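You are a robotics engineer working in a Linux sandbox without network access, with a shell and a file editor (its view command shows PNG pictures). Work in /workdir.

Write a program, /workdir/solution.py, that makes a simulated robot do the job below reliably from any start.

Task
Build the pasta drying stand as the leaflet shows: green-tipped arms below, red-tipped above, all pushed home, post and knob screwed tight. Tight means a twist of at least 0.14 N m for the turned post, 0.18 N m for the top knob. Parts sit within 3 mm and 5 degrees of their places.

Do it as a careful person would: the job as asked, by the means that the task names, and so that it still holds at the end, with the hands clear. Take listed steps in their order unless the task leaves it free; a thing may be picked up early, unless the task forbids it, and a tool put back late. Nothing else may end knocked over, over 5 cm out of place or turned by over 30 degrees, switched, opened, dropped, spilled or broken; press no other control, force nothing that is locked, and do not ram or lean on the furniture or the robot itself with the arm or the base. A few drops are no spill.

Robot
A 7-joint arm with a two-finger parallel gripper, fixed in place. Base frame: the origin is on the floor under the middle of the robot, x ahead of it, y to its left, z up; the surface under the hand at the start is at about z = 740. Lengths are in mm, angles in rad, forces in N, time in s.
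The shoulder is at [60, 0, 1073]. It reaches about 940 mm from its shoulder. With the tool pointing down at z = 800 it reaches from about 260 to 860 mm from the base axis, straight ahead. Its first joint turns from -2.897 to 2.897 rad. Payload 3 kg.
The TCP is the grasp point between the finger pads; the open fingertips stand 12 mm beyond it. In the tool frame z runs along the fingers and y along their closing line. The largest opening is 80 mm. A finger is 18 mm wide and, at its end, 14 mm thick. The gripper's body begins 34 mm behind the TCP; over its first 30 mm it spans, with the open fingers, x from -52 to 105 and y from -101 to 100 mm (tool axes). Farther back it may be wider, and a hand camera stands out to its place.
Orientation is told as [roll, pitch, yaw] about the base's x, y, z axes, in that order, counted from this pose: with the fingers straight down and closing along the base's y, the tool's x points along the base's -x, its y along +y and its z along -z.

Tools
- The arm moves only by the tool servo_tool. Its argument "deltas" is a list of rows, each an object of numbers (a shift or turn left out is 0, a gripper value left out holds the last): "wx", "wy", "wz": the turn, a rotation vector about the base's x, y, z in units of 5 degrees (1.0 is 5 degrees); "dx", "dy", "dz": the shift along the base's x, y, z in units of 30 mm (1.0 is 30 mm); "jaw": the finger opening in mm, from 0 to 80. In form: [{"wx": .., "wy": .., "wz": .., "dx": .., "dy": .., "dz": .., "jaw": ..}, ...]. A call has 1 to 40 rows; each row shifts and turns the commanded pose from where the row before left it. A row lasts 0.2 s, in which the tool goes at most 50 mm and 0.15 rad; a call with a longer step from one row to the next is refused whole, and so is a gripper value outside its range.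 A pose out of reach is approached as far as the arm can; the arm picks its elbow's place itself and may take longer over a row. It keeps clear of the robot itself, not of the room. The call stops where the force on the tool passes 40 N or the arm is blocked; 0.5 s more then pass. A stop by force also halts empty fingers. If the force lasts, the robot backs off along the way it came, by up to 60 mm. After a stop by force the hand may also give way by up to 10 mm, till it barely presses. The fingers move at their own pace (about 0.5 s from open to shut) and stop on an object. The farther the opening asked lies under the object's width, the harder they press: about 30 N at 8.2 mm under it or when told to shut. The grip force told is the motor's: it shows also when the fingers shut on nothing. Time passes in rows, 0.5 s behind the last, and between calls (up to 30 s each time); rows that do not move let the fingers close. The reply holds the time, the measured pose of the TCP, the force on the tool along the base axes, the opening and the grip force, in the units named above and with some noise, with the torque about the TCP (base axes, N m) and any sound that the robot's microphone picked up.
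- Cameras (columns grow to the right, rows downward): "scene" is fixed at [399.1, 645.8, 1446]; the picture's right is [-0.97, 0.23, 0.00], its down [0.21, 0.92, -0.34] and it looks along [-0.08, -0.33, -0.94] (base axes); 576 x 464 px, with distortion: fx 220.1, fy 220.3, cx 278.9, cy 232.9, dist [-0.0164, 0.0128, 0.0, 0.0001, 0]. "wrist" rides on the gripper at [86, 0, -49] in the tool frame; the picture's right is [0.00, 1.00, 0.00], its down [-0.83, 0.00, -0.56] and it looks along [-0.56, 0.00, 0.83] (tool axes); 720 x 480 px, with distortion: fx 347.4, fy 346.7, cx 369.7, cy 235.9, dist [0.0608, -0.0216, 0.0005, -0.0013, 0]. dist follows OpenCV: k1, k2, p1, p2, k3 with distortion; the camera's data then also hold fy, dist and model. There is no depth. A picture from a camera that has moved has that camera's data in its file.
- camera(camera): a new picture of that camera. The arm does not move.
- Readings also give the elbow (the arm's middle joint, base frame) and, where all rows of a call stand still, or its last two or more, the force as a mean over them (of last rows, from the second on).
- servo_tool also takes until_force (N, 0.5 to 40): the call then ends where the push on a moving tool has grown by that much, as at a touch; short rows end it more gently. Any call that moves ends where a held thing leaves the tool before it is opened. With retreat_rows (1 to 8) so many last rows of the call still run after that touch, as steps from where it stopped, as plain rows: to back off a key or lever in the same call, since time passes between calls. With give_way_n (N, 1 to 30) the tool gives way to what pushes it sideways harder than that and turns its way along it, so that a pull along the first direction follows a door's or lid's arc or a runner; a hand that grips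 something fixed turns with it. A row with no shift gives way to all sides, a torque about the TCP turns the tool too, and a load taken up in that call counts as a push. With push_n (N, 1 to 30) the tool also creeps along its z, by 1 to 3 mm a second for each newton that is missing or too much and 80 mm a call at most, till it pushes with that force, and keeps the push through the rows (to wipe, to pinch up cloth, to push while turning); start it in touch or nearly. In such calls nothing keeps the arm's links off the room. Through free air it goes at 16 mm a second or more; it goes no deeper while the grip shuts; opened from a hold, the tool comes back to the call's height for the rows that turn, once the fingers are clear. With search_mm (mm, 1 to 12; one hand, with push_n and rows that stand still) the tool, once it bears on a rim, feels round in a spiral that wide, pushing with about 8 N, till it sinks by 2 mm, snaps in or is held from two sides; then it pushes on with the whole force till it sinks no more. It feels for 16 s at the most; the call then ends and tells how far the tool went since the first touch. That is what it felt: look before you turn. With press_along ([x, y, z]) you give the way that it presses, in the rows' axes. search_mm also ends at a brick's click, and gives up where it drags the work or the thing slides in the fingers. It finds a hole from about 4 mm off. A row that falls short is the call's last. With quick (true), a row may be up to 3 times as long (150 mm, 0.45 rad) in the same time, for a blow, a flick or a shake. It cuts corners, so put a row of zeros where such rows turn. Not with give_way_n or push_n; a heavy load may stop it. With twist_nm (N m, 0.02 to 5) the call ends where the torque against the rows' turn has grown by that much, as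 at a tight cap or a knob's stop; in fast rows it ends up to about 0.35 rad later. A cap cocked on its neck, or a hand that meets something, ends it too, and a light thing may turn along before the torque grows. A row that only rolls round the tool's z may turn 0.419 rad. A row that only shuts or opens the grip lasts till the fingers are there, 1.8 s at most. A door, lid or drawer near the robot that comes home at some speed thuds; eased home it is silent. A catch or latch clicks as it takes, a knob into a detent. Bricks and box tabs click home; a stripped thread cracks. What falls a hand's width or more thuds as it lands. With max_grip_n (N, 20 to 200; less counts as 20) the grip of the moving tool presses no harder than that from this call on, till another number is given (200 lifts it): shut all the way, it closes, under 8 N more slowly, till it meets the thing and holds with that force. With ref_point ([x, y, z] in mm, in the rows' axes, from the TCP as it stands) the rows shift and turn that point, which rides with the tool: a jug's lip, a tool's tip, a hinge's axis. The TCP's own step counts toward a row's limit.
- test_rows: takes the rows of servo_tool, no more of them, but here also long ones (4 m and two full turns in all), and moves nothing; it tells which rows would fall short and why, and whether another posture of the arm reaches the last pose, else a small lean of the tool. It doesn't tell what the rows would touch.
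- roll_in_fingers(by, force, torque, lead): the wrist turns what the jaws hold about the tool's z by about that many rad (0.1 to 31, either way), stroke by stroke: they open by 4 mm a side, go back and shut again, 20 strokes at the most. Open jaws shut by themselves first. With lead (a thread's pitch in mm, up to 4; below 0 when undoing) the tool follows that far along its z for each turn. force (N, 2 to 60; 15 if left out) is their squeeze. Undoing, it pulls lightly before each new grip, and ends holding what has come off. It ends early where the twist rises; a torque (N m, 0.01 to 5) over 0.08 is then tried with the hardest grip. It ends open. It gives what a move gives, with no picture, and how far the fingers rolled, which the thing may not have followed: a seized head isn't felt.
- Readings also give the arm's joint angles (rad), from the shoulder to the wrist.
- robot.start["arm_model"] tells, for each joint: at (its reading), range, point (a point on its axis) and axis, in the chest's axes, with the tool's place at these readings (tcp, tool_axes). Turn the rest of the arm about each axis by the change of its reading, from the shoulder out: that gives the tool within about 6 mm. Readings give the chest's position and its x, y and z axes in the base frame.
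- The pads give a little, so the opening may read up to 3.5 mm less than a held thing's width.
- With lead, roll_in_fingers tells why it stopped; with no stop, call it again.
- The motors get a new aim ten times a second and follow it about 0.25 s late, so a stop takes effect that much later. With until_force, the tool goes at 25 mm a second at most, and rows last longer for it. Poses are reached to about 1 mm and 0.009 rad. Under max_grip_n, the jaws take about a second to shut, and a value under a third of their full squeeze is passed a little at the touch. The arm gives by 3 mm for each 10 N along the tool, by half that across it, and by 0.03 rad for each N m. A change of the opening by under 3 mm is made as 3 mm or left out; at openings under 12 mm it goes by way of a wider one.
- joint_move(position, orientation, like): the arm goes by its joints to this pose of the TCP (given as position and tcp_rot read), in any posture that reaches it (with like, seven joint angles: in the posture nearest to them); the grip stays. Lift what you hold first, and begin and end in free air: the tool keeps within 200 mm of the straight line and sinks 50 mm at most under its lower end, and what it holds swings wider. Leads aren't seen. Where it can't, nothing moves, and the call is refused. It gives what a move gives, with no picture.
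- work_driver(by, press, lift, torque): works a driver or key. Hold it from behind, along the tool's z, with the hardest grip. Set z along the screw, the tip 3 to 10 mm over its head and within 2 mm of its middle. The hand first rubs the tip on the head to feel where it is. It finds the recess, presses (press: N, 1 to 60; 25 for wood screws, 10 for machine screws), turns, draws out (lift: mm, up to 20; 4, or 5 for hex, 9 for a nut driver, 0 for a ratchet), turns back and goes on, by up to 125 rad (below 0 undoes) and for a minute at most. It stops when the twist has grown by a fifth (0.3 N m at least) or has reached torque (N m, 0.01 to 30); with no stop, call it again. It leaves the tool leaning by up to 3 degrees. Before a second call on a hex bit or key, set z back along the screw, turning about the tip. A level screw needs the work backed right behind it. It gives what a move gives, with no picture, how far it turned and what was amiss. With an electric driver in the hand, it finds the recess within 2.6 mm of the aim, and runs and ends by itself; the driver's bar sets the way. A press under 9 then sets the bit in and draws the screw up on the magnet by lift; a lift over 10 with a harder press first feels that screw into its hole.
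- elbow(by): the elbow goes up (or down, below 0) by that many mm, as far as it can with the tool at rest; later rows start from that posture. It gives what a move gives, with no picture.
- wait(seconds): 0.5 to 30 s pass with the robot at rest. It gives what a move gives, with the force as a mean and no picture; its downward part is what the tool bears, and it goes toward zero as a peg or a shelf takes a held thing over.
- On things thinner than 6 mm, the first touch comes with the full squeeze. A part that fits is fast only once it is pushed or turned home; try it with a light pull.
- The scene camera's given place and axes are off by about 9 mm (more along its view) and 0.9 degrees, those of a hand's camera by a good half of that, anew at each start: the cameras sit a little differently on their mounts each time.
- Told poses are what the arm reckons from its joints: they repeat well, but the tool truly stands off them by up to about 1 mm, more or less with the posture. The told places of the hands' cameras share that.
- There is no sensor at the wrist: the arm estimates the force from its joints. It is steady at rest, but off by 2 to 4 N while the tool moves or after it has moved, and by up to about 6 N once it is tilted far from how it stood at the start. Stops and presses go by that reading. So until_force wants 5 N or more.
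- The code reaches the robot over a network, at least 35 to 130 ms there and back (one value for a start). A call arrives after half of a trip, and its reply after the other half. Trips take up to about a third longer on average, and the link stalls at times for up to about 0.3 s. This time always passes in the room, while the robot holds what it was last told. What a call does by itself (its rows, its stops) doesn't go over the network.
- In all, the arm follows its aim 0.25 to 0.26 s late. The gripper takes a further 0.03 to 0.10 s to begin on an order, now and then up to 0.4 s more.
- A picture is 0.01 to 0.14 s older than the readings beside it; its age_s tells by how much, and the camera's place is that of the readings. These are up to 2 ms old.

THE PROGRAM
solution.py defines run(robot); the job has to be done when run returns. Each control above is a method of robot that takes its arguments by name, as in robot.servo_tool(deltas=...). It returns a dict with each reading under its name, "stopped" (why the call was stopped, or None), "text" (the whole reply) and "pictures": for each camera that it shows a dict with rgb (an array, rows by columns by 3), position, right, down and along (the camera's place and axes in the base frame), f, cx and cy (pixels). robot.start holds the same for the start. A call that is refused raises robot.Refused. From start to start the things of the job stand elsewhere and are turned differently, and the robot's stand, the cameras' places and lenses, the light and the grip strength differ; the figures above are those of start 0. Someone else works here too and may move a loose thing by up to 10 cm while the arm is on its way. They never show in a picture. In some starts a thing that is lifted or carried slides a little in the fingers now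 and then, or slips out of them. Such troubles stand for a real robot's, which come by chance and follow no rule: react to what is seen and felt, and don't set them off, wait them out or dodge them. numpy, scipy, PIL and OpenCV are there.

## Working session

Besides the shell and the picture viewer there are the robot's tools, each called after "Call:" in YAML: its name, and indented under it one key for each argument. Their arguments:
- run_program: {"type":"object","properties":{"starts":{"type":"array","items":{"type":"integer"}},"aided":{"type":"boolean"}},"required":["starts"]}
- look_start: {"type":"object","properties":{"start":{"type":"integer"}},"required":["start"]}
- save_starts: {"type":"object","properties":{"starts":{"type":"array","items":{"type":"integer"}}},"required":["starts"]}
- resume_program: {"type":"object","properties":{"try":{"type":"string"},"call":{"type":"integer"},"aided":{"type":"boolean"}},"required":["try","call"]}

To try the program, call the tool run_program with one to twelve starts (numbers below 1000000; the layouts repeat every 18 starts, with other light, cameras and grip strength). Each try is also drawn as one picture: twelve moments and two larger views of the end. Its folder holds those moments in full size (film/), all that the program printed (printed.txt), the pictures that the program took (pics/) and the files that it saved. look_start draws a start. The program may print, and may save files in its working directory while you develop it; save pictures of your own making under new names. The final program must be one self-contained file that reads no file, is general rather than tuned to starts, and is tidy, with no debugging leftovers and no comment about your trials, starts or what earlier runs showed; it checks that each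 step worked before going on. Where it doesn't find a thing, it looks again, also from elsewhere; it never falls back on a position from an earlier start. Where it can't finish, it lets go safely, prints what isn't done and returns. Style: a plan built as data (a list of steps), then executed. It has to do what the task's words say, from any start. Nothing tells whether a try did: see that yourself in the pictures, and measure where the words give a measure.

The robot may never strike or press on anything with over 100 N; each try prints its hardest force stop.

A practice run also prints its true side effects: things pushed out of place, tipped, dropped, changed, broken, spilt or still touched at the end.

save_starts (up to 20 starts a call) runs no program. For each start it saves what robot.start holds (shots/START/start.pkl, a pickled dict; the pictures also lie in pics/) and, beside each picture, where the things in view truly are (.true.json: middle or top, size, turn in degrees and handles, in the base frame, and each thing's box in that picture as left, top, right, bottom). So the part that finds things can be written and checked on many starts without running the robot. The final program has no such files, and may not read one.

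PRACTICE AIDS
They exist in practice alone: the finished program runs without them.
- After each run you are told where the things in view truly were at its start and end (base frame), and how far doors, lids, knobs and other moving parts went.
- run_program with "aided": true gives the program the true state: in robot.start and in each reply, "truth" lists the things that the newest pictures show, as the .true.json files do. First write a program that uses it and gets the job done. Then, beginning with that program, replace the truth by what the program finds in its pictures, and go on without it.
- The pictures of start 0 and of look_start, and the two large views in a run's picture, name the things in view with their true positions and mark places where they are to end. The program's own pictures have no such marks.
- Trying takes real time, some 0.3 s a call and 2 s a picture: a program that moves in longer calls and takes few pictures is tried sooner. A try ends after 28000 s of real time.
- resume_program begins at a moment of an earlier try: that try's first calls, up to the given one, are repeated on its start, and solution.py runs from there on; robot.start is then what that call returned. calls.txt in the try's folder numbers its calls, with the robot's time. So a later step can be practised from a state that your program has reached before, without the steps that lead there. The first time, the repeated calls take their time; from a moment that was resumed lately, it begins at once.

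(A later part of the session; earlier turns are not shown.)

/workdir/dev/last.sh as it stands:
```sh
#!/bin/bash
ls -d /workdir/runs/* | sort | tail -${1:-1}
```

```bash
cd /workdir; d=$(dev/last.sh); cat $d/log.txt | cut -c1-170
```

```text
[ 1.04 -0.04  0.37  2.2   0.02  0.97 -2.03]
[ 1.24  0.55  0.59  2.29 -1.79  1.8  -0.42]
at t 156.2 p [235.5 548.6 857.2] rpy [-2.623, 1.569, 0.822] F [4.3, 0.7, 3.0] T [0.01, 0.37, 0.34] gap 80.1 0.1 |  
[ 1.19  0.7   0.42  2.18 -2.    1.7  -0.39]
free [ 5.4 -0.1  2.3] [0.23 0.33 0.46]
free [ 5.8 -0.2  2.5] [0.18 0.39 0.45]
free [5.7 0.1 2.6] [0.13 0.4  0.34]
free [5.8 0.6 2.9] [0.18 0.4  0.26]
free [4.3 1.3 1.7] [0.09 0.34 0.17]
free [5.2 1.5 0.7] [0.13 0.14 0.2 ]
shut t 167.2 p [235.1 548.6 856.9] rpy [1.928, 1.569, -0.911] F [5.9, -0.6, 3.7] T [0.14, 0.48, 0.37] gap 27.0 27.6 |  mean force: [5.9, -0.46, 3.55]
press t 168.2 p [235.1 548.7 856.9] rpy [1.916, 1.569, -0.923] F [5.1, -3.1, 11.9] T [0.04, 0.57, 0.36] gap 27.0 28.0 |  
foot [235, 549, 758] -38 post [235, 549, 869] -22
turn [ 4.6 -3.8 10.1] [0.12 0.42 0.48] foot [235, 549, 758] -38 post [235, 549, 869] -24
turn [ 7.2 -0.6  9. ] [0.19 0.08 0.45] foot [235, 549, 758] -38 post [235, 549, 869] -29
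turn [ 7.  -0.7  9.9] [0.1  0.36 0.41] foot [235, 549, 758] -38 post [235, 549, 869] -32
turn [ 5.6 -0.1  7.6] [0.13 0.33 0.58] foot [235, 549, 758] -38 post [235, 549, 869] -32
turn [ 7.  -1.2  6.7] [0.23 0.35 0.58] foot [235, 549, 758] -38 post [235, 549, 869] -32
turn [ 8.  -0.5  6.5] [0.17 0.48 0.4 ] foot [235, 549, 758] -38 post [235, 549, 869] -32
turn [8.  0.4 7.5] [0.23 0.37 0.21] foot [234, 549, 758] -39 post [234, 549, 869] -33
turn [5.1 0.8 5.2] [0.23 0.36 0.37] foot [234, 549, 758] -39 post [234, 549, 869] -33
open t 178.2 p [236.1 548.2 855.7] rpy [-0.121, 1.567, 2.498] F [4.4, 2.0, 1.4] T [0.29, 0.35, 0.01] gap 49.9 0.1 |  mean force: [4.41, 1.9, 1.25]
[ 1.28  1.05  0.46  1.48 -1.39  2.15 -0.51]
drag t 186.6 p [305.8 477.9 856.6] rpy [0.841, 1.571, -2.833] F [3.6, 3.9, -4.6] T [0.12, 0.33, -0.03] gap 27.6 27.3 |  
foot [302, 481, 760] -39 post [302, 480, 870] -33
[ 1.25  0.97  0.45  1.61 -1.33  2.12 -0.45]
```

```bash
cd /workdir && cat dev/lib1.py && ls -la . dev runs shots/0 shots/0/pics
```

```text
import numpy as np, cv2, json, pickle
from scipy.spatial.transform import Rotation as Rot
np.set_printoptions(precision=2,suppress=True,linewidth=200)
R0=np.diag([-1.,1.,-1.]); UP=np.array([0,0,1.])
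def unit(v):
    v=np.asarray(v,float); return v/np.linalg.norm(v)
def rot_of(rpy): return Rot.from_euler('xyz',rpy).as_matrix()@R0
def rpy_of(R): return Rot.from_matrix(R@R0).as_euler('xyz')
def rv(v): return cv2.Rodrigues(np.asarray(v,float))[0]
def rz(a): return rv([0,0,a])
def logr(R): return Rot.from_matrix(R).as_rotvec()
def hd(a): return np.array([np.cos(a),np.sin(a),0.])
def down(a): return rz(a)@R0
def frame(x,z):
    z=unit(z); x=unit(np.asarray(x,float)-z*(z@x)); return np.column_stack([x,np.cross(z,x),z])
CAM_P=np.array([86.,0,-49]); 
CAM_R=np.array([[0,1,0],[-0.8272,0,-0.5619],[-0.5619,0,0.8272]]).T
def look_pose(eye,target,down):
    a=unit(np.asarray(target,float)-eye); d=np.asarray(down,float); d=unit(d-a*(a@d)); r=np.cross(d,a)
    R=np.column_stack([r,d,a])@CAM_R.T
    R=Rot.from_matrix(R).as_matrix()
    return np.asarray(eye,float)-R@CAM_P,R
class Kin:
    def __init__(s,start):
        m=start['arm_model']; c=np.array(start['chest position'])
        s.at=np.array(m['at']); s.lo,s.hi=np.array(m['range']).T
        s.pt=np.array(m['point'])+c; s.ax=np.array([unit(a) for a in m['axis']]); s.tcp=np.array(m['tcp'])+c
        s.R=Rot.from_matrix(np.array(m['tool_axes']).T).as_matrix()
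    def fk(s,q):
        R=np.eye(3); t=np.zeros(3); P=[];A=[]
        for i in range(7):
            P.append(R@s.pt[i]+t); A.append(R@s.ax[i])
            Ri=rv(s.ax[i]*(q[i]-s.at[i])); t=t+R@(s.pt[i]-Ri@s.pt[i]); R=R@Ri
        return R@s.tcp+t,R@s.R,np.array(P),np.array(A)
    def ik(s,p,R,q,iters=60,margin=0.05,rest=None):
        q=np.array(q,float)
        for it in range(iters):
            p1,R1,P,A=s.fk(q)
            e=np.r_[(p-p1)/300,cv2.Rodrigues(R@R1.T)[0].ravel()]
            if np.linalg.norm(e)<1e-3: return q
            J=np.vstack([np.cross(A,p1-P).T/300,A.T])
            w=np.ones(7)
            for _ in range(2):
                dq=w*((J*w).T@np.linalg.solve((J*w)@(J*w).T+1e-3*np.eye(6),e))
                w=np.where(((q<=s.lo+margin)&(dq<0))|((q>=s.hi-margin)&(dq>0)),0,w)
            q=np.clip(q+dq*min(1,0.4/(np.abs(dq).max()+1e-9)),s.lo+margin,s.hi-margin)
        return None
class Arm:
    def __init__(s,robot):
        s.r=robot; s.f=open('log.txt','w'); s.note(robot.start); s.sync(); s.n=0
    def log(s,*a): print(*a,file=s.f,flush=True)
    def st(s,tag=''):
        r=s.last; extra=[l for l in r['text'].split('\n') if not l.startswith(('t:','position','tcp_rot','wrist_force','ft_torque','finger_','joint a','elbow','chest','joints allow'))]
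        s.log(tag,'t',r['t'],'p',s.p,'rpy',np.round(r['tcp_rot'],3).tolist(),'F',r['wrist_force'],'T',r['ft_torque'],'gap',r['finger_gap'],r['finger_force'],'|',r['stopped'] or '',' '.join(extra))
    def note(s,r):
        s.last=r; s.p=np.array(r['position'],float); s.R=rot_of(r['tcp_rot']); s.q=np.array(r['joint angles']); s.F=np.array(r['wrist_force']); s.T=np.array(r['ft_torque'])
        return r
    def sync(s): s.cp=s.p.copy(); s.cR=s.R.copy()
    def servo(s,rows,**kw):
        r=s.note(s.r.servo_tool(deltas=rows,**kw))
        for w in rows:
            s.cp=s.cp+30*np.array([w.get(k,0) for k in('dx','dy','dz')]); s.cR=rv(np.radians(5)*np.array([w.get(k,0) for k in('wx','wy','wz')]))@s.cR
        if r['stopped'] or 'push_n' in kw or 'give_way_n' in kw: s.sync()
        return r
    def rows(s,d,w=(0,0,0),step=45,astep=0.13,jaw=None,n=1):
        d=np.asarray(d,float); w=np.asarray(w,float)
        n=int(max(n,np.ceil(np.linalg.norm(d)/step),np.ceil(np.linalg.norm(w)/astep)))
        d=d/n/30; w=np.degrees(w)/n/5
        row={k:float(v) for k,v in zip(('dx','dy','dz','wx','wy','wz'),np.r_[d,w])}
        if jaw is not None: row['jaw']=float(jaw)
        return [dict(row) for _ in range(n)]
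    def move(s,d,w=(0,0,0),step=45,astep=0.13,jaw=None,n=1,**kw):
        rows=s.rows(d,w,step,astep,jaw,n)
        for i in range(0,len(rows),40):
            r=s.servo(rows[i:i+40],**kw)
            if r['stopped']: break
        return r
    def go(s,p,R=None,**kw):
        R=s.cR if R is None else R
        return s.move(np.asarray(p,float)-s.cp,logr(R@s.cR.T),**kw)
    def fine(s,p,R=None,off=(0,0,0),tol=0.5,n=4):
        R=s.cR.copy() if R is None else R; off=np.asarray(off,float)
        s.go(p-R@off,R)
        for i in range(n):
            e=p-(s.p+s.R@off)
            if np.linalg.norm(e)<tol: break
            s.move(e*0.7)
    def jaw(s,j,n=1,**kw): return s.servo([dict(jaw=float(j))]*n,**kw)
    def jm(s,p,R,like=None):
        kw={} if like is None else dict(like=[float(x) for x in like])
        r=s.note(s.r.joint_move(position=[float(x) for x in p],orientation=[float(x) for x in rpy_of(R)],**kw)); s.cp=np.array(p,float); s.cR=R.copy()
        if r['stopped']: s.sync()
        return r
    def pic(s,name=None,cam='wrist'):
        r=s.r.camera(camera=cam); pic=r['pictures'][cam]
        if name: pickle.dump((pic,s.p,s.R),open(name+'.pkl','wb')); cv2.imwrite(name+'.png',cv2.rotate(pic['rgb'][...,::-1],cv2.ROTATE_180) if cam=='wrist' else pic['rgb'][...,::-1])
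        if 'truth' in r: s.truth=r['truth']
        return pic
    def tr(s,*names):
        for t in s.truth:
            if any(n in t['name'] for n in names): s.log('   truth',{k:v for k,v in t.items() if k not in('box','size')})
def jmd(a,K,p,R):
    rad=np.arctan2(p[1],p[0]-60); y=rpy_of(R)[2]; q7=(rad-y+0.8+np.pi)%(2*np.pi)-np.pi-0.8
    a.jm(p,R,K.ik(p,R,[rad,0.3,0,2,0,1,q7]))
def things(a,*names):
    a.pic(); return ' '.join(f"{t['name'][-8:]} {t['centre']} {t['yaw']} {t['tilt']}" for t in a.truth if any(n in t['name'] for n in names) and (t['centre'][2]>800 or 'foot' in t['name'])).replace('.0','')
.:
total 40
drwxr-xr-x  7 agent agent 4096 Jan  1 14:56 .
drwxr-xr-x 22 root  root  4096 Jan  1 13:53 ..
drwxr-xr-x  2 agent agent 4096 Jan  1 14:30 dev
drwxr-xr-x  2 agent agent 4096 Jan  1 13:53 pics
drwxr-xr-x 18 agent agent 4096 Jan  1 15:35 runs
drwxr-xr-x 20 agent agent 4096 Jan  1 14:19 shots
-rw-r--r--  1 agent agent 7075 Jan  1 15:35 solution.py
drwxr-xr-x  3 agent agent 4096 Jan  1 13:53 start0

dev:
total 17304
drwxr-xr-x 2 agent agent    4096 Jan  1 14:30 .
drwxr-xr-x 7 agent agent    4096 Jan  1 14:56 ..
-rw-r--r-- 1 agent agent     927 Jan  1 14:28 k1.py
-rwxr-xr-x 1 agent agent      57 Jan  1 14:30 last.sh
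-rw-r--r-- 1 agent agent     965 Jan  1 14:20 lay.py
-rw-r--r-- 1 agent agent    2135 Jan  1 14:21 lib0.py
-rw-r--r-- 1 agent agent    5834 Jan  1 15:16 lib1.py
-rw-r--r-- 1 agent agent 1480983 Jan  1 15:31 m.png
-rw-r--r-- 1 agent agent 2835978 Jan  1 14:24 m2.png
-rw-r--r-- 1 agent agent     513 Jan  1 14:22 mont.py
-rw-r--r-- 1 agent agent 3808467 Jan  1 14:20 sc0.png
-rw-r--r-- 1 agent agent 3774775 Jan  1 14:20 sc1.png
-rw-r--r-- 1 agent agent 2866038 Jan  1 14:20 wr0.png
-rw-r--r-- 1 agent agent 2904531 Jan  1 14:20 wr1.png

runs:
total 72
drwxr-xr-x 18 agent agent 4096 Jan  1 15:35 .
drwxr-xr-x  7 agent agent 4096 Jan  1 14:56 ..
drwxr-xr-x  3 agent agent 4096 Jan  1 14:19 002_start1
drwxr-xr-x  4 agent agent 4096 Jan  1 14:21 003_start7
drwxr-xr-x  4 agent agent 4096 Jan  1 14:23 004_start1
drwxr-xr-x  4 agent agent 4096 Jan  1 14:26 005_start1
drwxr-xr-x  4 agent agent 4096 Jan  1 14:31 006_start3
drwxr-xr-x  4 agent agent 4096 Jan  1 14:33 007_start3
drwxr-xr-x  3 agent agent 4096 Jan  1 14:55 008_start3
drwxr-xr-x  4 agent agent 4096 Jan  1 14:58 009_start3
drwxr-xr-x  4 agent agent 4096 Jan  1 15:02 010_start3
drwxr-xr-x  4 agent agent 4096 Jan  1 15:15 011_start3
drwxr-xr-x  4 agent agent 4096 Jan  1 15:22 012_start3
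drwxr-xr-x  4 agent agent 4096 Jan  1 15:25 013_start3
drwxr-xr-x  4 agent agent 4096 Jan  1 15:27 014_start3
drwxr-xr-x  4 agent agent 4096 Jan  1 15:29 015_start3
drwxr-xr-x  4 agent agent 4096 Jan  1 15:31 016_start3
drwxr-xr-x  4 agent agent 4096 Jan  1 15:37 017_start3

shots/0:
total 1812
drwxr-xr-x  3 agent agent    4096 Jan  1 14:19 .
drwxr-xr-x 20 agent agent    4096 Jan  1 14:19 ..
drwxr-xr-x  2 agent agent    4096 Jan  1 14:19 pics
-rw-r--r--  1 agent agent 1841478 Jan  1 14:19 start.pkl

shots/0/pics:
total 904
drwxr-xr-x 2 agent agent   4096 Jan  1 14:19 .
drwxr-xr-x 3 agent agent   4096 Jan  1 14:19 ..
-rw-r--r-- 1 agent agent    269 Jan  1  1970 000_scene.json
-rw-r--r-- 1 agent agent 381214 Jan  1  1970 000_scene.png
-rw-r--r-- 1 agent agent   2155 Jan  1  1970 000_scene.true.json
-rw-r--r-- 1 agent agent    271 Jan  1  1970 000_wrist.json
-rw-r--r-- 1 agent agent 512834 Jan  1  1970 000_wrist.png
-rw-r--r-- 1 agent agent   1952 Jan  1  1970 000_wrist.true.json
```

```bash
cd /workdir && cat solution.py | tail -n 150; cat dev/lay.py; cat dev/mont.py; cat dev/last.sh
```

```text
import numpy as np, cv2, json, pickle
from scipy.spatial.transform import Rotation as Rot
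np.set_printoptions(precision=2,suppress=True,linewidth=200)
R0=np.diag([-1.,1.,-1.]); UP=np.array([0,0,1.])
def unit(v):
    v=np.asarray(v,float); return v/np.linalg.norm(v)
def rot_of(rpy): return Rot.from_euler('xyz',rpy).as_matrix()@R0
def rpy_of(R): return Rot.from_matrix(R@R0).as_euler('xyz')
def rv(v): return cv2.Rodrigues(np.asarray(v,float))[0]
def rz(a): return rv([0,0,a])
def logr(R): return Rot.from_matrix(R).as_rotvec()
def hd(a): return np.array([np.cos(a),np.sin(a),0.])
def down(a): return rz(a)@R0
def frame(x,z):
    z=unit(z); x=unit(np.asarray(x,float)-z*(z@x)); return np.column_stack([x,np.cross(z,x),z])
CAM_P=np.array([86.,0,-49]); 
CAM_R=np.array([[0,1,0],[-0.8272,0,-0.5619],[-0.5619,0,0.8272]]).T
def look_pose(eye,target,down):
    a=unit(np.asarray(target,float)-eye); d=np.asarray(down,float); d=unit(d-a*(a@d)); r=np.cross(d,a)
    R=np.column_stack([r,d,a])@CAM_R.T
    R=Rot.from_matrix(R).as_matrix()
    return np.asarray(eye,float)-R@CAM_P,R
class Kin:
    def __init__(s,start):
        m=start['arm_model']; c=np.array(start['chest position'])
        s.at=np.array(m['at']); s.lo,s.hi=np.array(m['range']).T
        s.pt=np.array(m['point'])+c; s.ax=np.array([unit(a) for a in m['axis']]); s.tcp=np.array(m['tcp'])+c
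        s.R=Rot.from_matrix(np.array(m['tool_axes']).T).as_matrix()
    def fk(s,q):
        R=np.eye(3); t=np.zeros(3); P=[];A=[]
        for i in range(7):
            P.append(R@s.pt[i]+t); A.append(R@s.ax[i])
            Ri=rv(s.ax[i]*(q[i]-s.at[i])); t=t+R@(s.pt[i]-Ri@s.pt[i]); R=R@Ri
        return R@s.tcp+t,R@s.R,np.array(P),np.array(A)
    def ik(s,p,R,q,iters=60,margin=0.05,rest=None):
        q=np.array(q,float)
        for it in range(iters):
            p1,R1,P,A=s.fk(q)
            e=np.r_[(p-p1)/300,cv2.Rodrigues(R@R1.T)[0].ravel()]
            if np.linalg.norm(e)<1e-3: return q
            J=np.vstack([np.cross(A,p1-P).T/300,A.T])
            w=np.ones(7)
            for _ in range(2):
                dq=w*((J*w).T@np.linalg.solve((J*w)@(J*w).T+1e-3*np.eye(6),e))
                w=np.where(((q<=s.lo+margin)&(dq<0))|((q>=s.hi-margin)&(dq>0)),0,w)
            q=np.clip(q+dq*min(1,0.4/(np.abs(dq).max()+1e-9)),s.lo+margin,s.hi-margin)
        return None
class Arm:
    def __init__(s,robot):
        s.r=robot; s.f=open('log.txt','w'); s.note(robot.start); s.sync(); s.n=0
    def log(s,*a): print(*a,file=s.f,flush=True)
    def st(s,tag=''):
        r=s.last; extra=[l for l in r['text'].split('\n') if not l.startswith(('t:','position','tcp_rot','wrist_force','ft_torque','finger_','joint a','elbow','chest','joints allow'))]
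        s.log(tag,'t',r['t'],'p',s.p,'rpy',np.round(r['tcp_rot'],3).tolist(),'F',r['wrist_force'],'T',r['ft_torque'],'gap',r['finger_gap'],r['finger_force'],'|',r['stopped'] or '',' '.join(extra))
    def note(s,r):
        s.last=r; s.p=np.array(r['position'],float); s.R=rot_of(r['tcp_rot']); s.q=np.array(r['joint angles']); s.F=np.array(r['wrist_force']); s.T=np.array(r['ft_torque'])
        return r
    def sync(s): s.cp=s.p.copy(); s.cR=s.R.copy()
    def servo(s,rows,**kw):
        r=s.note(s.r.servo_tool(deltas=rows,**kw))
        for w in rows:
            s.cp=s.cp+30*np.array([w.get(k,0) for k in('dx','dy','dz')]); s.cR=rv(np.radians(5)*np.array([w.get(k,0) for k in('wx','wy','wz')]))@s.cR
        if r['stopped'] or 'push_n' in kw or 'give_way_n' in kw: s.sync()
        return r
    def rows(s,d,w=(0,0,0),step=45,astep=0.13,jaw=None,n=1):
        d=np.asarray(d,float); w=np.asarray(w,float)
        n=int(max(n,np.ceil(np.linalg.norm(d)/step),np.ceil(np.linalg.norm(w)/astep)))
        d=d/n/30; w=np.degrees(w)/n/5
        row={k:float(v) for k,v in zip(('dx','dy','dz','wx','wy','wz'),np.r_[d,w])}
        if jaw is not None: row['jaw']=float(jaw)
        return [dict(row) for _ in range(n)]
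    def move(s,d,w=(0,0,0),step=45,astep=0.13,jaw=None,n=1,**kw):
        rows=s.rows(d,w,step,astep,jaw,n)
        for i in range(0,len(rows),40):
            r=s.servo(rows[i:i+40],**kw)
            if r['stopped']: break
        return r
    def go(s,p,R=None,**kw):
        R=s.cR if R is None else R
        return s.move(np.asarray(p,float)-s.cp,logr(R@s.cR.T),**kw)
    def fine(s,p,R=None,off=(0,0,0),tol=0.5,n=4):
        R=s.cR.copy() if R is None else R; off=np.asarray(off,float)
        s.go(p-R@off,R)
        for i in range(n):
            e=p-(s.p+s.R@off)
            if np.linalg.norm(e)<tol: break
            s.move(e*0.7)
    def jaw(s,j,n=1,**kw): return s.servo([dict(jaw=float(j))]*n,**kw)
    def jm(s,p,R,like=None):
        kw={} if like is None else dict(like=[float(x) for x in like])
        r=s.note(s.r.joint_move(position=[float(x) for x in p],orientation=[float(x) for x in rpy_of(R)],**kw)); s.cp=np.array(p,float); s.cR=R.copy()
        if r['stopped']: s.sync()
        return r
    def pic(s,name=None,cam='wrist'):
        r=s.r.camera(camera=cam); pic=r['pictures'][cam]
        if name: pickle.dump((pic,s.p,s.R),open(name+'.pkl','wb')); cv2.imwrite(name+'.png',cv2.rotate(pic['rgb'][...,::-1],cv2.ROTATE_180) if cam=='wrist' else pic['rgb'][...,::-1])
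        if 'truth' in r: s.truth=r['truth']
        return pic
    def tr(s,*names):
        for t in s.truth:
            if any(n in t['name'] for n in names): s.log('   truth',{k:v for k,v in t.items() if k not in('box','size')})
def jmd(a,K,p,R):
    rad=np.arctan2(p[1],p[0]-60); y=rpy_of(R)[2]; q7=(rad-y+0.8+np.pi)%(2*np.pi)-np.pi-0.8
    a.jm(p,R,K.ik(p,R,[rad,0.3,0,2,0,1,q7]))
def things(a,*names):
    a.pic(); return ' '.join(f"{t['name'][-8:]} {t['centre']} {t['yaw']} {t['tilt']}" for t in a.truth if any(n in t['name'] for n in names) and (t['centre'][2]>800 or 'foot' in t['name'])).replace('.0','')
def run(robot):
    a=Arm(robot); K=Kin(pickle.load(open('/workdir/shots/3/start.pkl','rb')))
    foot=np.array([235.3,549,762.]); rad=np.arctan2(foot[1],foot[0]-60)
    def yaws():
        a.pic(); return ' '.join(f"{t['name'][-4:]} {t['centre']} {t['yaw']}" for t in a.truth if 'foot' in t['name'] or 'post' in t['name']).replace('.0','')
    a.jaw(60); a.move([0,0,90])
    psi=rad-np.radians(55); R=frame(UP,hd(psi)); g=foot+[0,0,95]; p=g-hd(psi)*100+[0,0,60]
    jmd(a,K,p+[0,0,120],frame(hd(psi),-UP)); a.log(a.q)
    a.go(p+[0,0,120],R,jaw=80); a.go(p,R); a.log(a.q); a.go(g-hd(psi)*100); a.pic('t0'); a.fine(g,R); a.st('at'); a.log(a.q)
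    a.move([0,0,0],[0,0,0.1]); 
    for i in range(6): a.move([0,0,0],[0,0,-np.radians(6)],n=2); a.log('free',a.F,a.T)
    a.move([0,0,0],[0,0,np.radians(36)]); a.move([0,0,0],[0,0,-0.1]); a.fine(g,R)
    a.jaw(0); a.st('shut'); a.move([0,0,-3],n=2); a.st('press'); a.log(yaws())
    for i in range(8): a.move([0,0,0],[0,0,-np.radians(6)],n=2); a.log('turn',a.F,a.T,yaws())
    a.jaw(50); a.st('open'); a.log(a.q)
    a.fine(g); a.jaw(0); a.move([70,-70,2],step=8); a.st('drag'); a.log(yaws()); a.jaw(80); a.move(-a.R[:,2]*80); a.pic('s','scene'); a.log(a.q); pickle.dump(a.q,open('q.pkl','wb'))
import json,pickle,numpy as np,cv2
ims=[];ws=[]
for s in range(18):
    d=pickle.load(open(f'shots/{s}/start.pkl','rb'))
    th={}
    for c in ('scene','wrist'):
        for t in json.load(open(f'shots/{s}/pics/000_{c}.true.json'))['things']:
            th[(t['name'],tuple(t['centre']))]=t
    print('---',s,d['position'],d['tcp_rot'],'scene',d['pictures']['scene']['position'],d['pictures']['scene']['along'],d['pictures']['scene']['f'], d['pictures']['wrist']['f'],d['pictures']['wrist']['rgb'].shape, d['arm_model']['point'][0], d['chest position'])
    for k,t in th.items():
        print('  ',t['name'],t['centre'],t['size'],t['yaw'],t['tilt'],t['foot_top_z'])
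    ims.append(cv2.resize(d['pictures']['scene']['rgb'],(576,464)));ws.append(cv2.resize(d['pictures']['wrist']['rgb'],(600,400)))
for n,L in (('sc',ims),('wr',ws)):
  for j in range(2):
    cv2.imwrite(f'dev/{n}{j}.png',np.vstack([np.hstack(L[j*9+i*3:j*9+i*3+3]) for i in range(3)])[...,::-1])
import sys,cv2,numpy as np
out=sys.argv[1]; cols=int(sys.argv[2]); sc=float(sys.argv[3]); fs=sys.argv[4:]
ims=[cv2.imread(f) for f in fs]
w,h=int(ims[0].shape[1]*sc),int(ims[0].shape[0]*sc)
L=[]
for f,i in zip(fs,ims):
    i=cv2.resize(i,(w,h),interpolation=cv2.INTER_AREA if sc<1 else cv2.INTER_CUBIC); cv2.putText(i,f.split('/')[-1][:-4],(4,14),0,0.5,(0,255,255),1); L.append(i)
while len(L)%cols: L.append(np.zeros_like(L[0]))
cv2.imwrite(out,np.vstack([np.hstack(L[i:i+cols]) for i in range(0,len(L),cols)]))
#!/bin/bash
ls -d /workdir/runs/* | sort | tail -${1:-1}
```

View /workdir/dev/sc0.png

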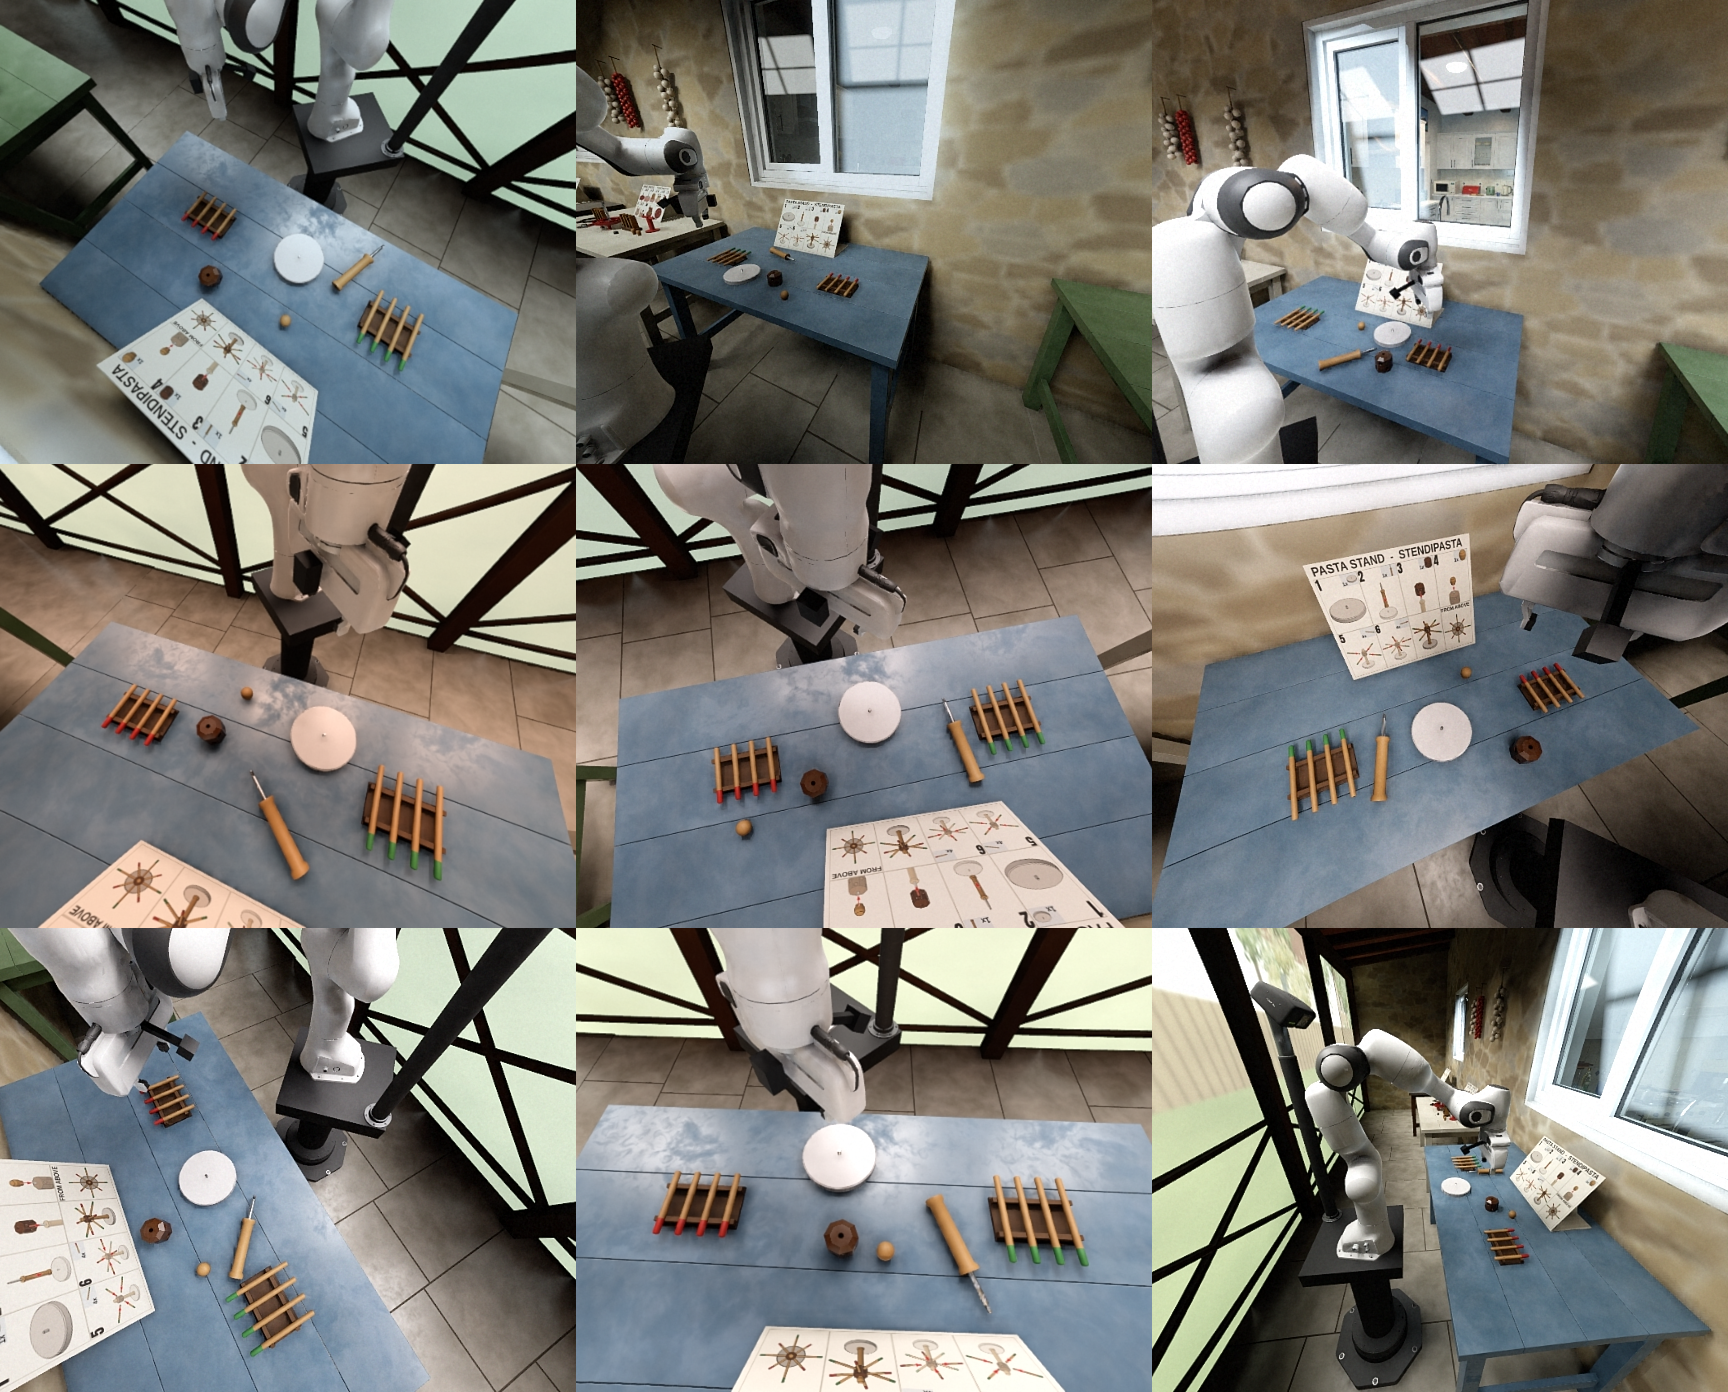

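```bash
cd /workdir && cat shots/0/pics/000_scene.true.json; cat shots/0/pics/000_wrist.json; python3 -c "
import pickle
d=pickle.load(open('shots/0/start.pkl','rb'))
print(d.keys()); print(d['arm_model']); print(d['text']); print({k:(v if k!='rgb' else v.shape) for k,v in d['pictures']['wrist'].items()})
"; ls runs/017_start3 runs/004_start1; ls start0/pics
```

```text
{"time_s": 0.0, "things": [{"name": "marble foot", "centre": [301.0, 513.0, 758.0], "size": [160.0, 160.0, 36.0], "yaw": -36.0, "tilt": 0, "foot_top_z": [740.0, 776.0], "box": [274, 234, 324, 284]}, {"name": "arm hub", "centre": [581.0, 514.0, 768.0], "size": [58.0, 58.0, 56.0], "yaw": -119.0, "tilt": 0, "foot_top_z": [740.0, 796.0], "box": [198, 265, 223, 288]}, {"name": "long green-tipped arm", "centre": [51.0, 819.0, 764.0], "size": [12.0, 12.0, 170.0], "yaw": -45.0, "tilt": 90, "foot_top_z": [758.0, 770.0], "box": [398, 313, 424, 371]}, {"name": "long green-tipped arm", "centre": [81.0, 789.0, 764.0], "size": [12.0, 12.0, 170.0], "yaw": -45.0, "tilt": 90, "foot_top_z": [758.0, 770.0], "box": [384, 305, 411, 361]}, {"name": "long green-tipped arm", "centre": [110.0, 759.0, 764.0], "size": [12.0, 12.0, 170.0], "yaw": -45.0, "tilt": 90, "foot_top_z": [758.0, 770.0], "box": [370, 297, 397, 353]}, {"name": "long green-tipped arm", "centre": [140.0, 730.0, 764.0], "size": [12.0, 12.0, 170.0], "yaw": -45.0, "tilt": 90, "foot_top_z": [758.0, 770.0], "box": [356, 290, 384, 344]}, {"name": "short red-tipped arm", "centre": [518.0, 352.0, 764.0], "size": [12.0, 12.0, 130.0], "yaw": -45.0, "tilt": 90, "foot_top_z": [758.0, 770.0], "box": [211, 208, 236, 241]}, {"name": "short red-tipped arm", "centre": [547.0, 322.0, 764.0], "size": [12.0, 12.0, 130.0], "yaw": -45.0, "tilt": 90, "foot_top_z": [758.0, 770.0], "box":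 [201, 203, 227, 234]}, {"name": "short red-tipped arm", "centre": [577.0, 293.0, 764.0], "size": [12.0, 12.0, 130.0], "yaw": -45.0, "tilt": 90, "foot_top_z": [758.0, 770.0], "box": [191, 196, 217, 228]}, {"name": "short red-tipped arm", "centre": [607.0, 263.0, 764.0], "size": [12.0, 12.0, 130.0], "yaw": -45.0, "tilt": 90, "foot_top_z": [758.0, 770.0], "box": [181, 190, 207, 221]}, {"name": "turned post", "centre": [117.0, 581.0, 758.0], "size": [36.0, 36.0, 213.0], "yaw": -155.0, "tilt": 90, "foot_top_z": [740.0, 776.0], "box": [332, 244, 385, 292]}, {"name": "top knob", "centre": [386.0, 687.0, 757.0], "size": [32.0, 32.0, 34.0], "yaw": 18.0, "tilt": 0, "foot_top_z": [740.0, 774.0], "box": [280, 315, 291, 327]}]}{"position": [354.7, 90.9, 1042.9], "right": [-0.0011, 1.0, -0.0002], "down": [0.8272, 0.001, 0.5619], "along": [0.5619, 0.0005, -0.8272], "f": 347.4, "cx": 369.7, "cy": 235.9, "fy": 346.7, "dist": [0.0608, -0.0216, 0.0005, -0.0013, 0], "model": "radial", "age_s": 0.034}dict_keys(['stopped', 'text', 't', 'position', 'tcp_rot', 'wrist_force', 'ft_torque', 'finger_gap', 'finger_force', 'joint angles', 'elbow', 'chest position', 'chest axes', 'pictures', 'arm_model'])
{'at': [0.21677, -0.366, 0.01815, 2.67472, 0.0082, 0.8327, 0.22829], 'range': [[-2.86234, 2.86234], [-1.72788, 1.72788], [-2.86234, 2.86234], [0.10472, 3.03687], [-2.86234, 2.86234], [-0.57596, 3.12414], [-3.64774, 2.07694]], 'point': [[60.0, 0.0, 0.0], [60.0, 0.0, 0.0], [-50.4, -24.3, 295.1], [24.5, -6.3, 324.6], [355.1, 71.1, 127.2], [355.1, 71.1, 127.2], [440.8, 91.0, 20.2]], 'axis': [[0.0, 0.0, 1.0], [-0.2151, 0.9766, 0.0], [-0.3495, -0.077, 0.9338], [-0.2316, 0.9728, -0.0065], [0.7206, 0.1671, -0.6729], [-0.2262, 0.9741, -0.0004], [0.0002, -0.0004, -1.0]], 'slides': [False, False, False, False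, False, False, False], 'tcp': [440.9, 90.9, -79.8], 'tool_axes': [[-1.0, 0.0001, -0.0002], [0.0001, 1.0, -0.0004], [0.0002, -0.0004, -1.0]]}
t: 0.0
position: [440.7, 91.0, 993.3]
tcp_rot: [0.0, 0.0, 0.0]
wrist_force: [0.0, 0.0, 0.0]
ft_torque: [0.0, 0.0, 0.0]
finger_gap: 80.0
finger_force: 0.1
joint angles: [0.216, -0.367, 0.017, 2.676, 0.009, 0.833, 0.229]
elbow: [24.0, -6.0, 1398.0]
chest position: [0.1, 0.1, 1073.0]
chest axes: [[1.0, 0.0, 0.0], [0.0, 1.0, 0.0], [0.0, 0.0, 1.0]]
{'position': array([ 354.7,   90.9, 1042.9]), 'right': array([-1.1e-03,  1.0e+00, -2.0e-04]), 'down': array([0.8272, 0.001 , 0.5619]), 'along': array([ 5.619e-01,  5.000e-04, -8.272e-01]), 'f': 347.4, 'cx': 369.7, 'cy': 235.9, 'fy': 346.7, 'dist': array([ 0.0608, -0.0216,  0.0005, -0.0013,  0.    ]), 'model': 'radial', 'age_s': 0.034, 'rgb': (480, 720, 3)}
runs/004_start1:
calls.txt
film
film.png
foot0.pkl
foot1.pkl
green0.pkl
green1.pkl
hub0.pkl
hub1.pkl
hub2.pkl
hub3.pkl
knob0.pkl
knob1.pkl
pics
post1.pkl
printed.txt
red1.pkl
solution.py

runs/017_start3:
calls.txt
film
film.png
log.txt
pics
printed.txt
q.pkl
s.pkl
s.png
solution.py
t0.pkl
t0.png
000_scene.json
000_scene.png
000_wrist.json
000_wrist.png
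```

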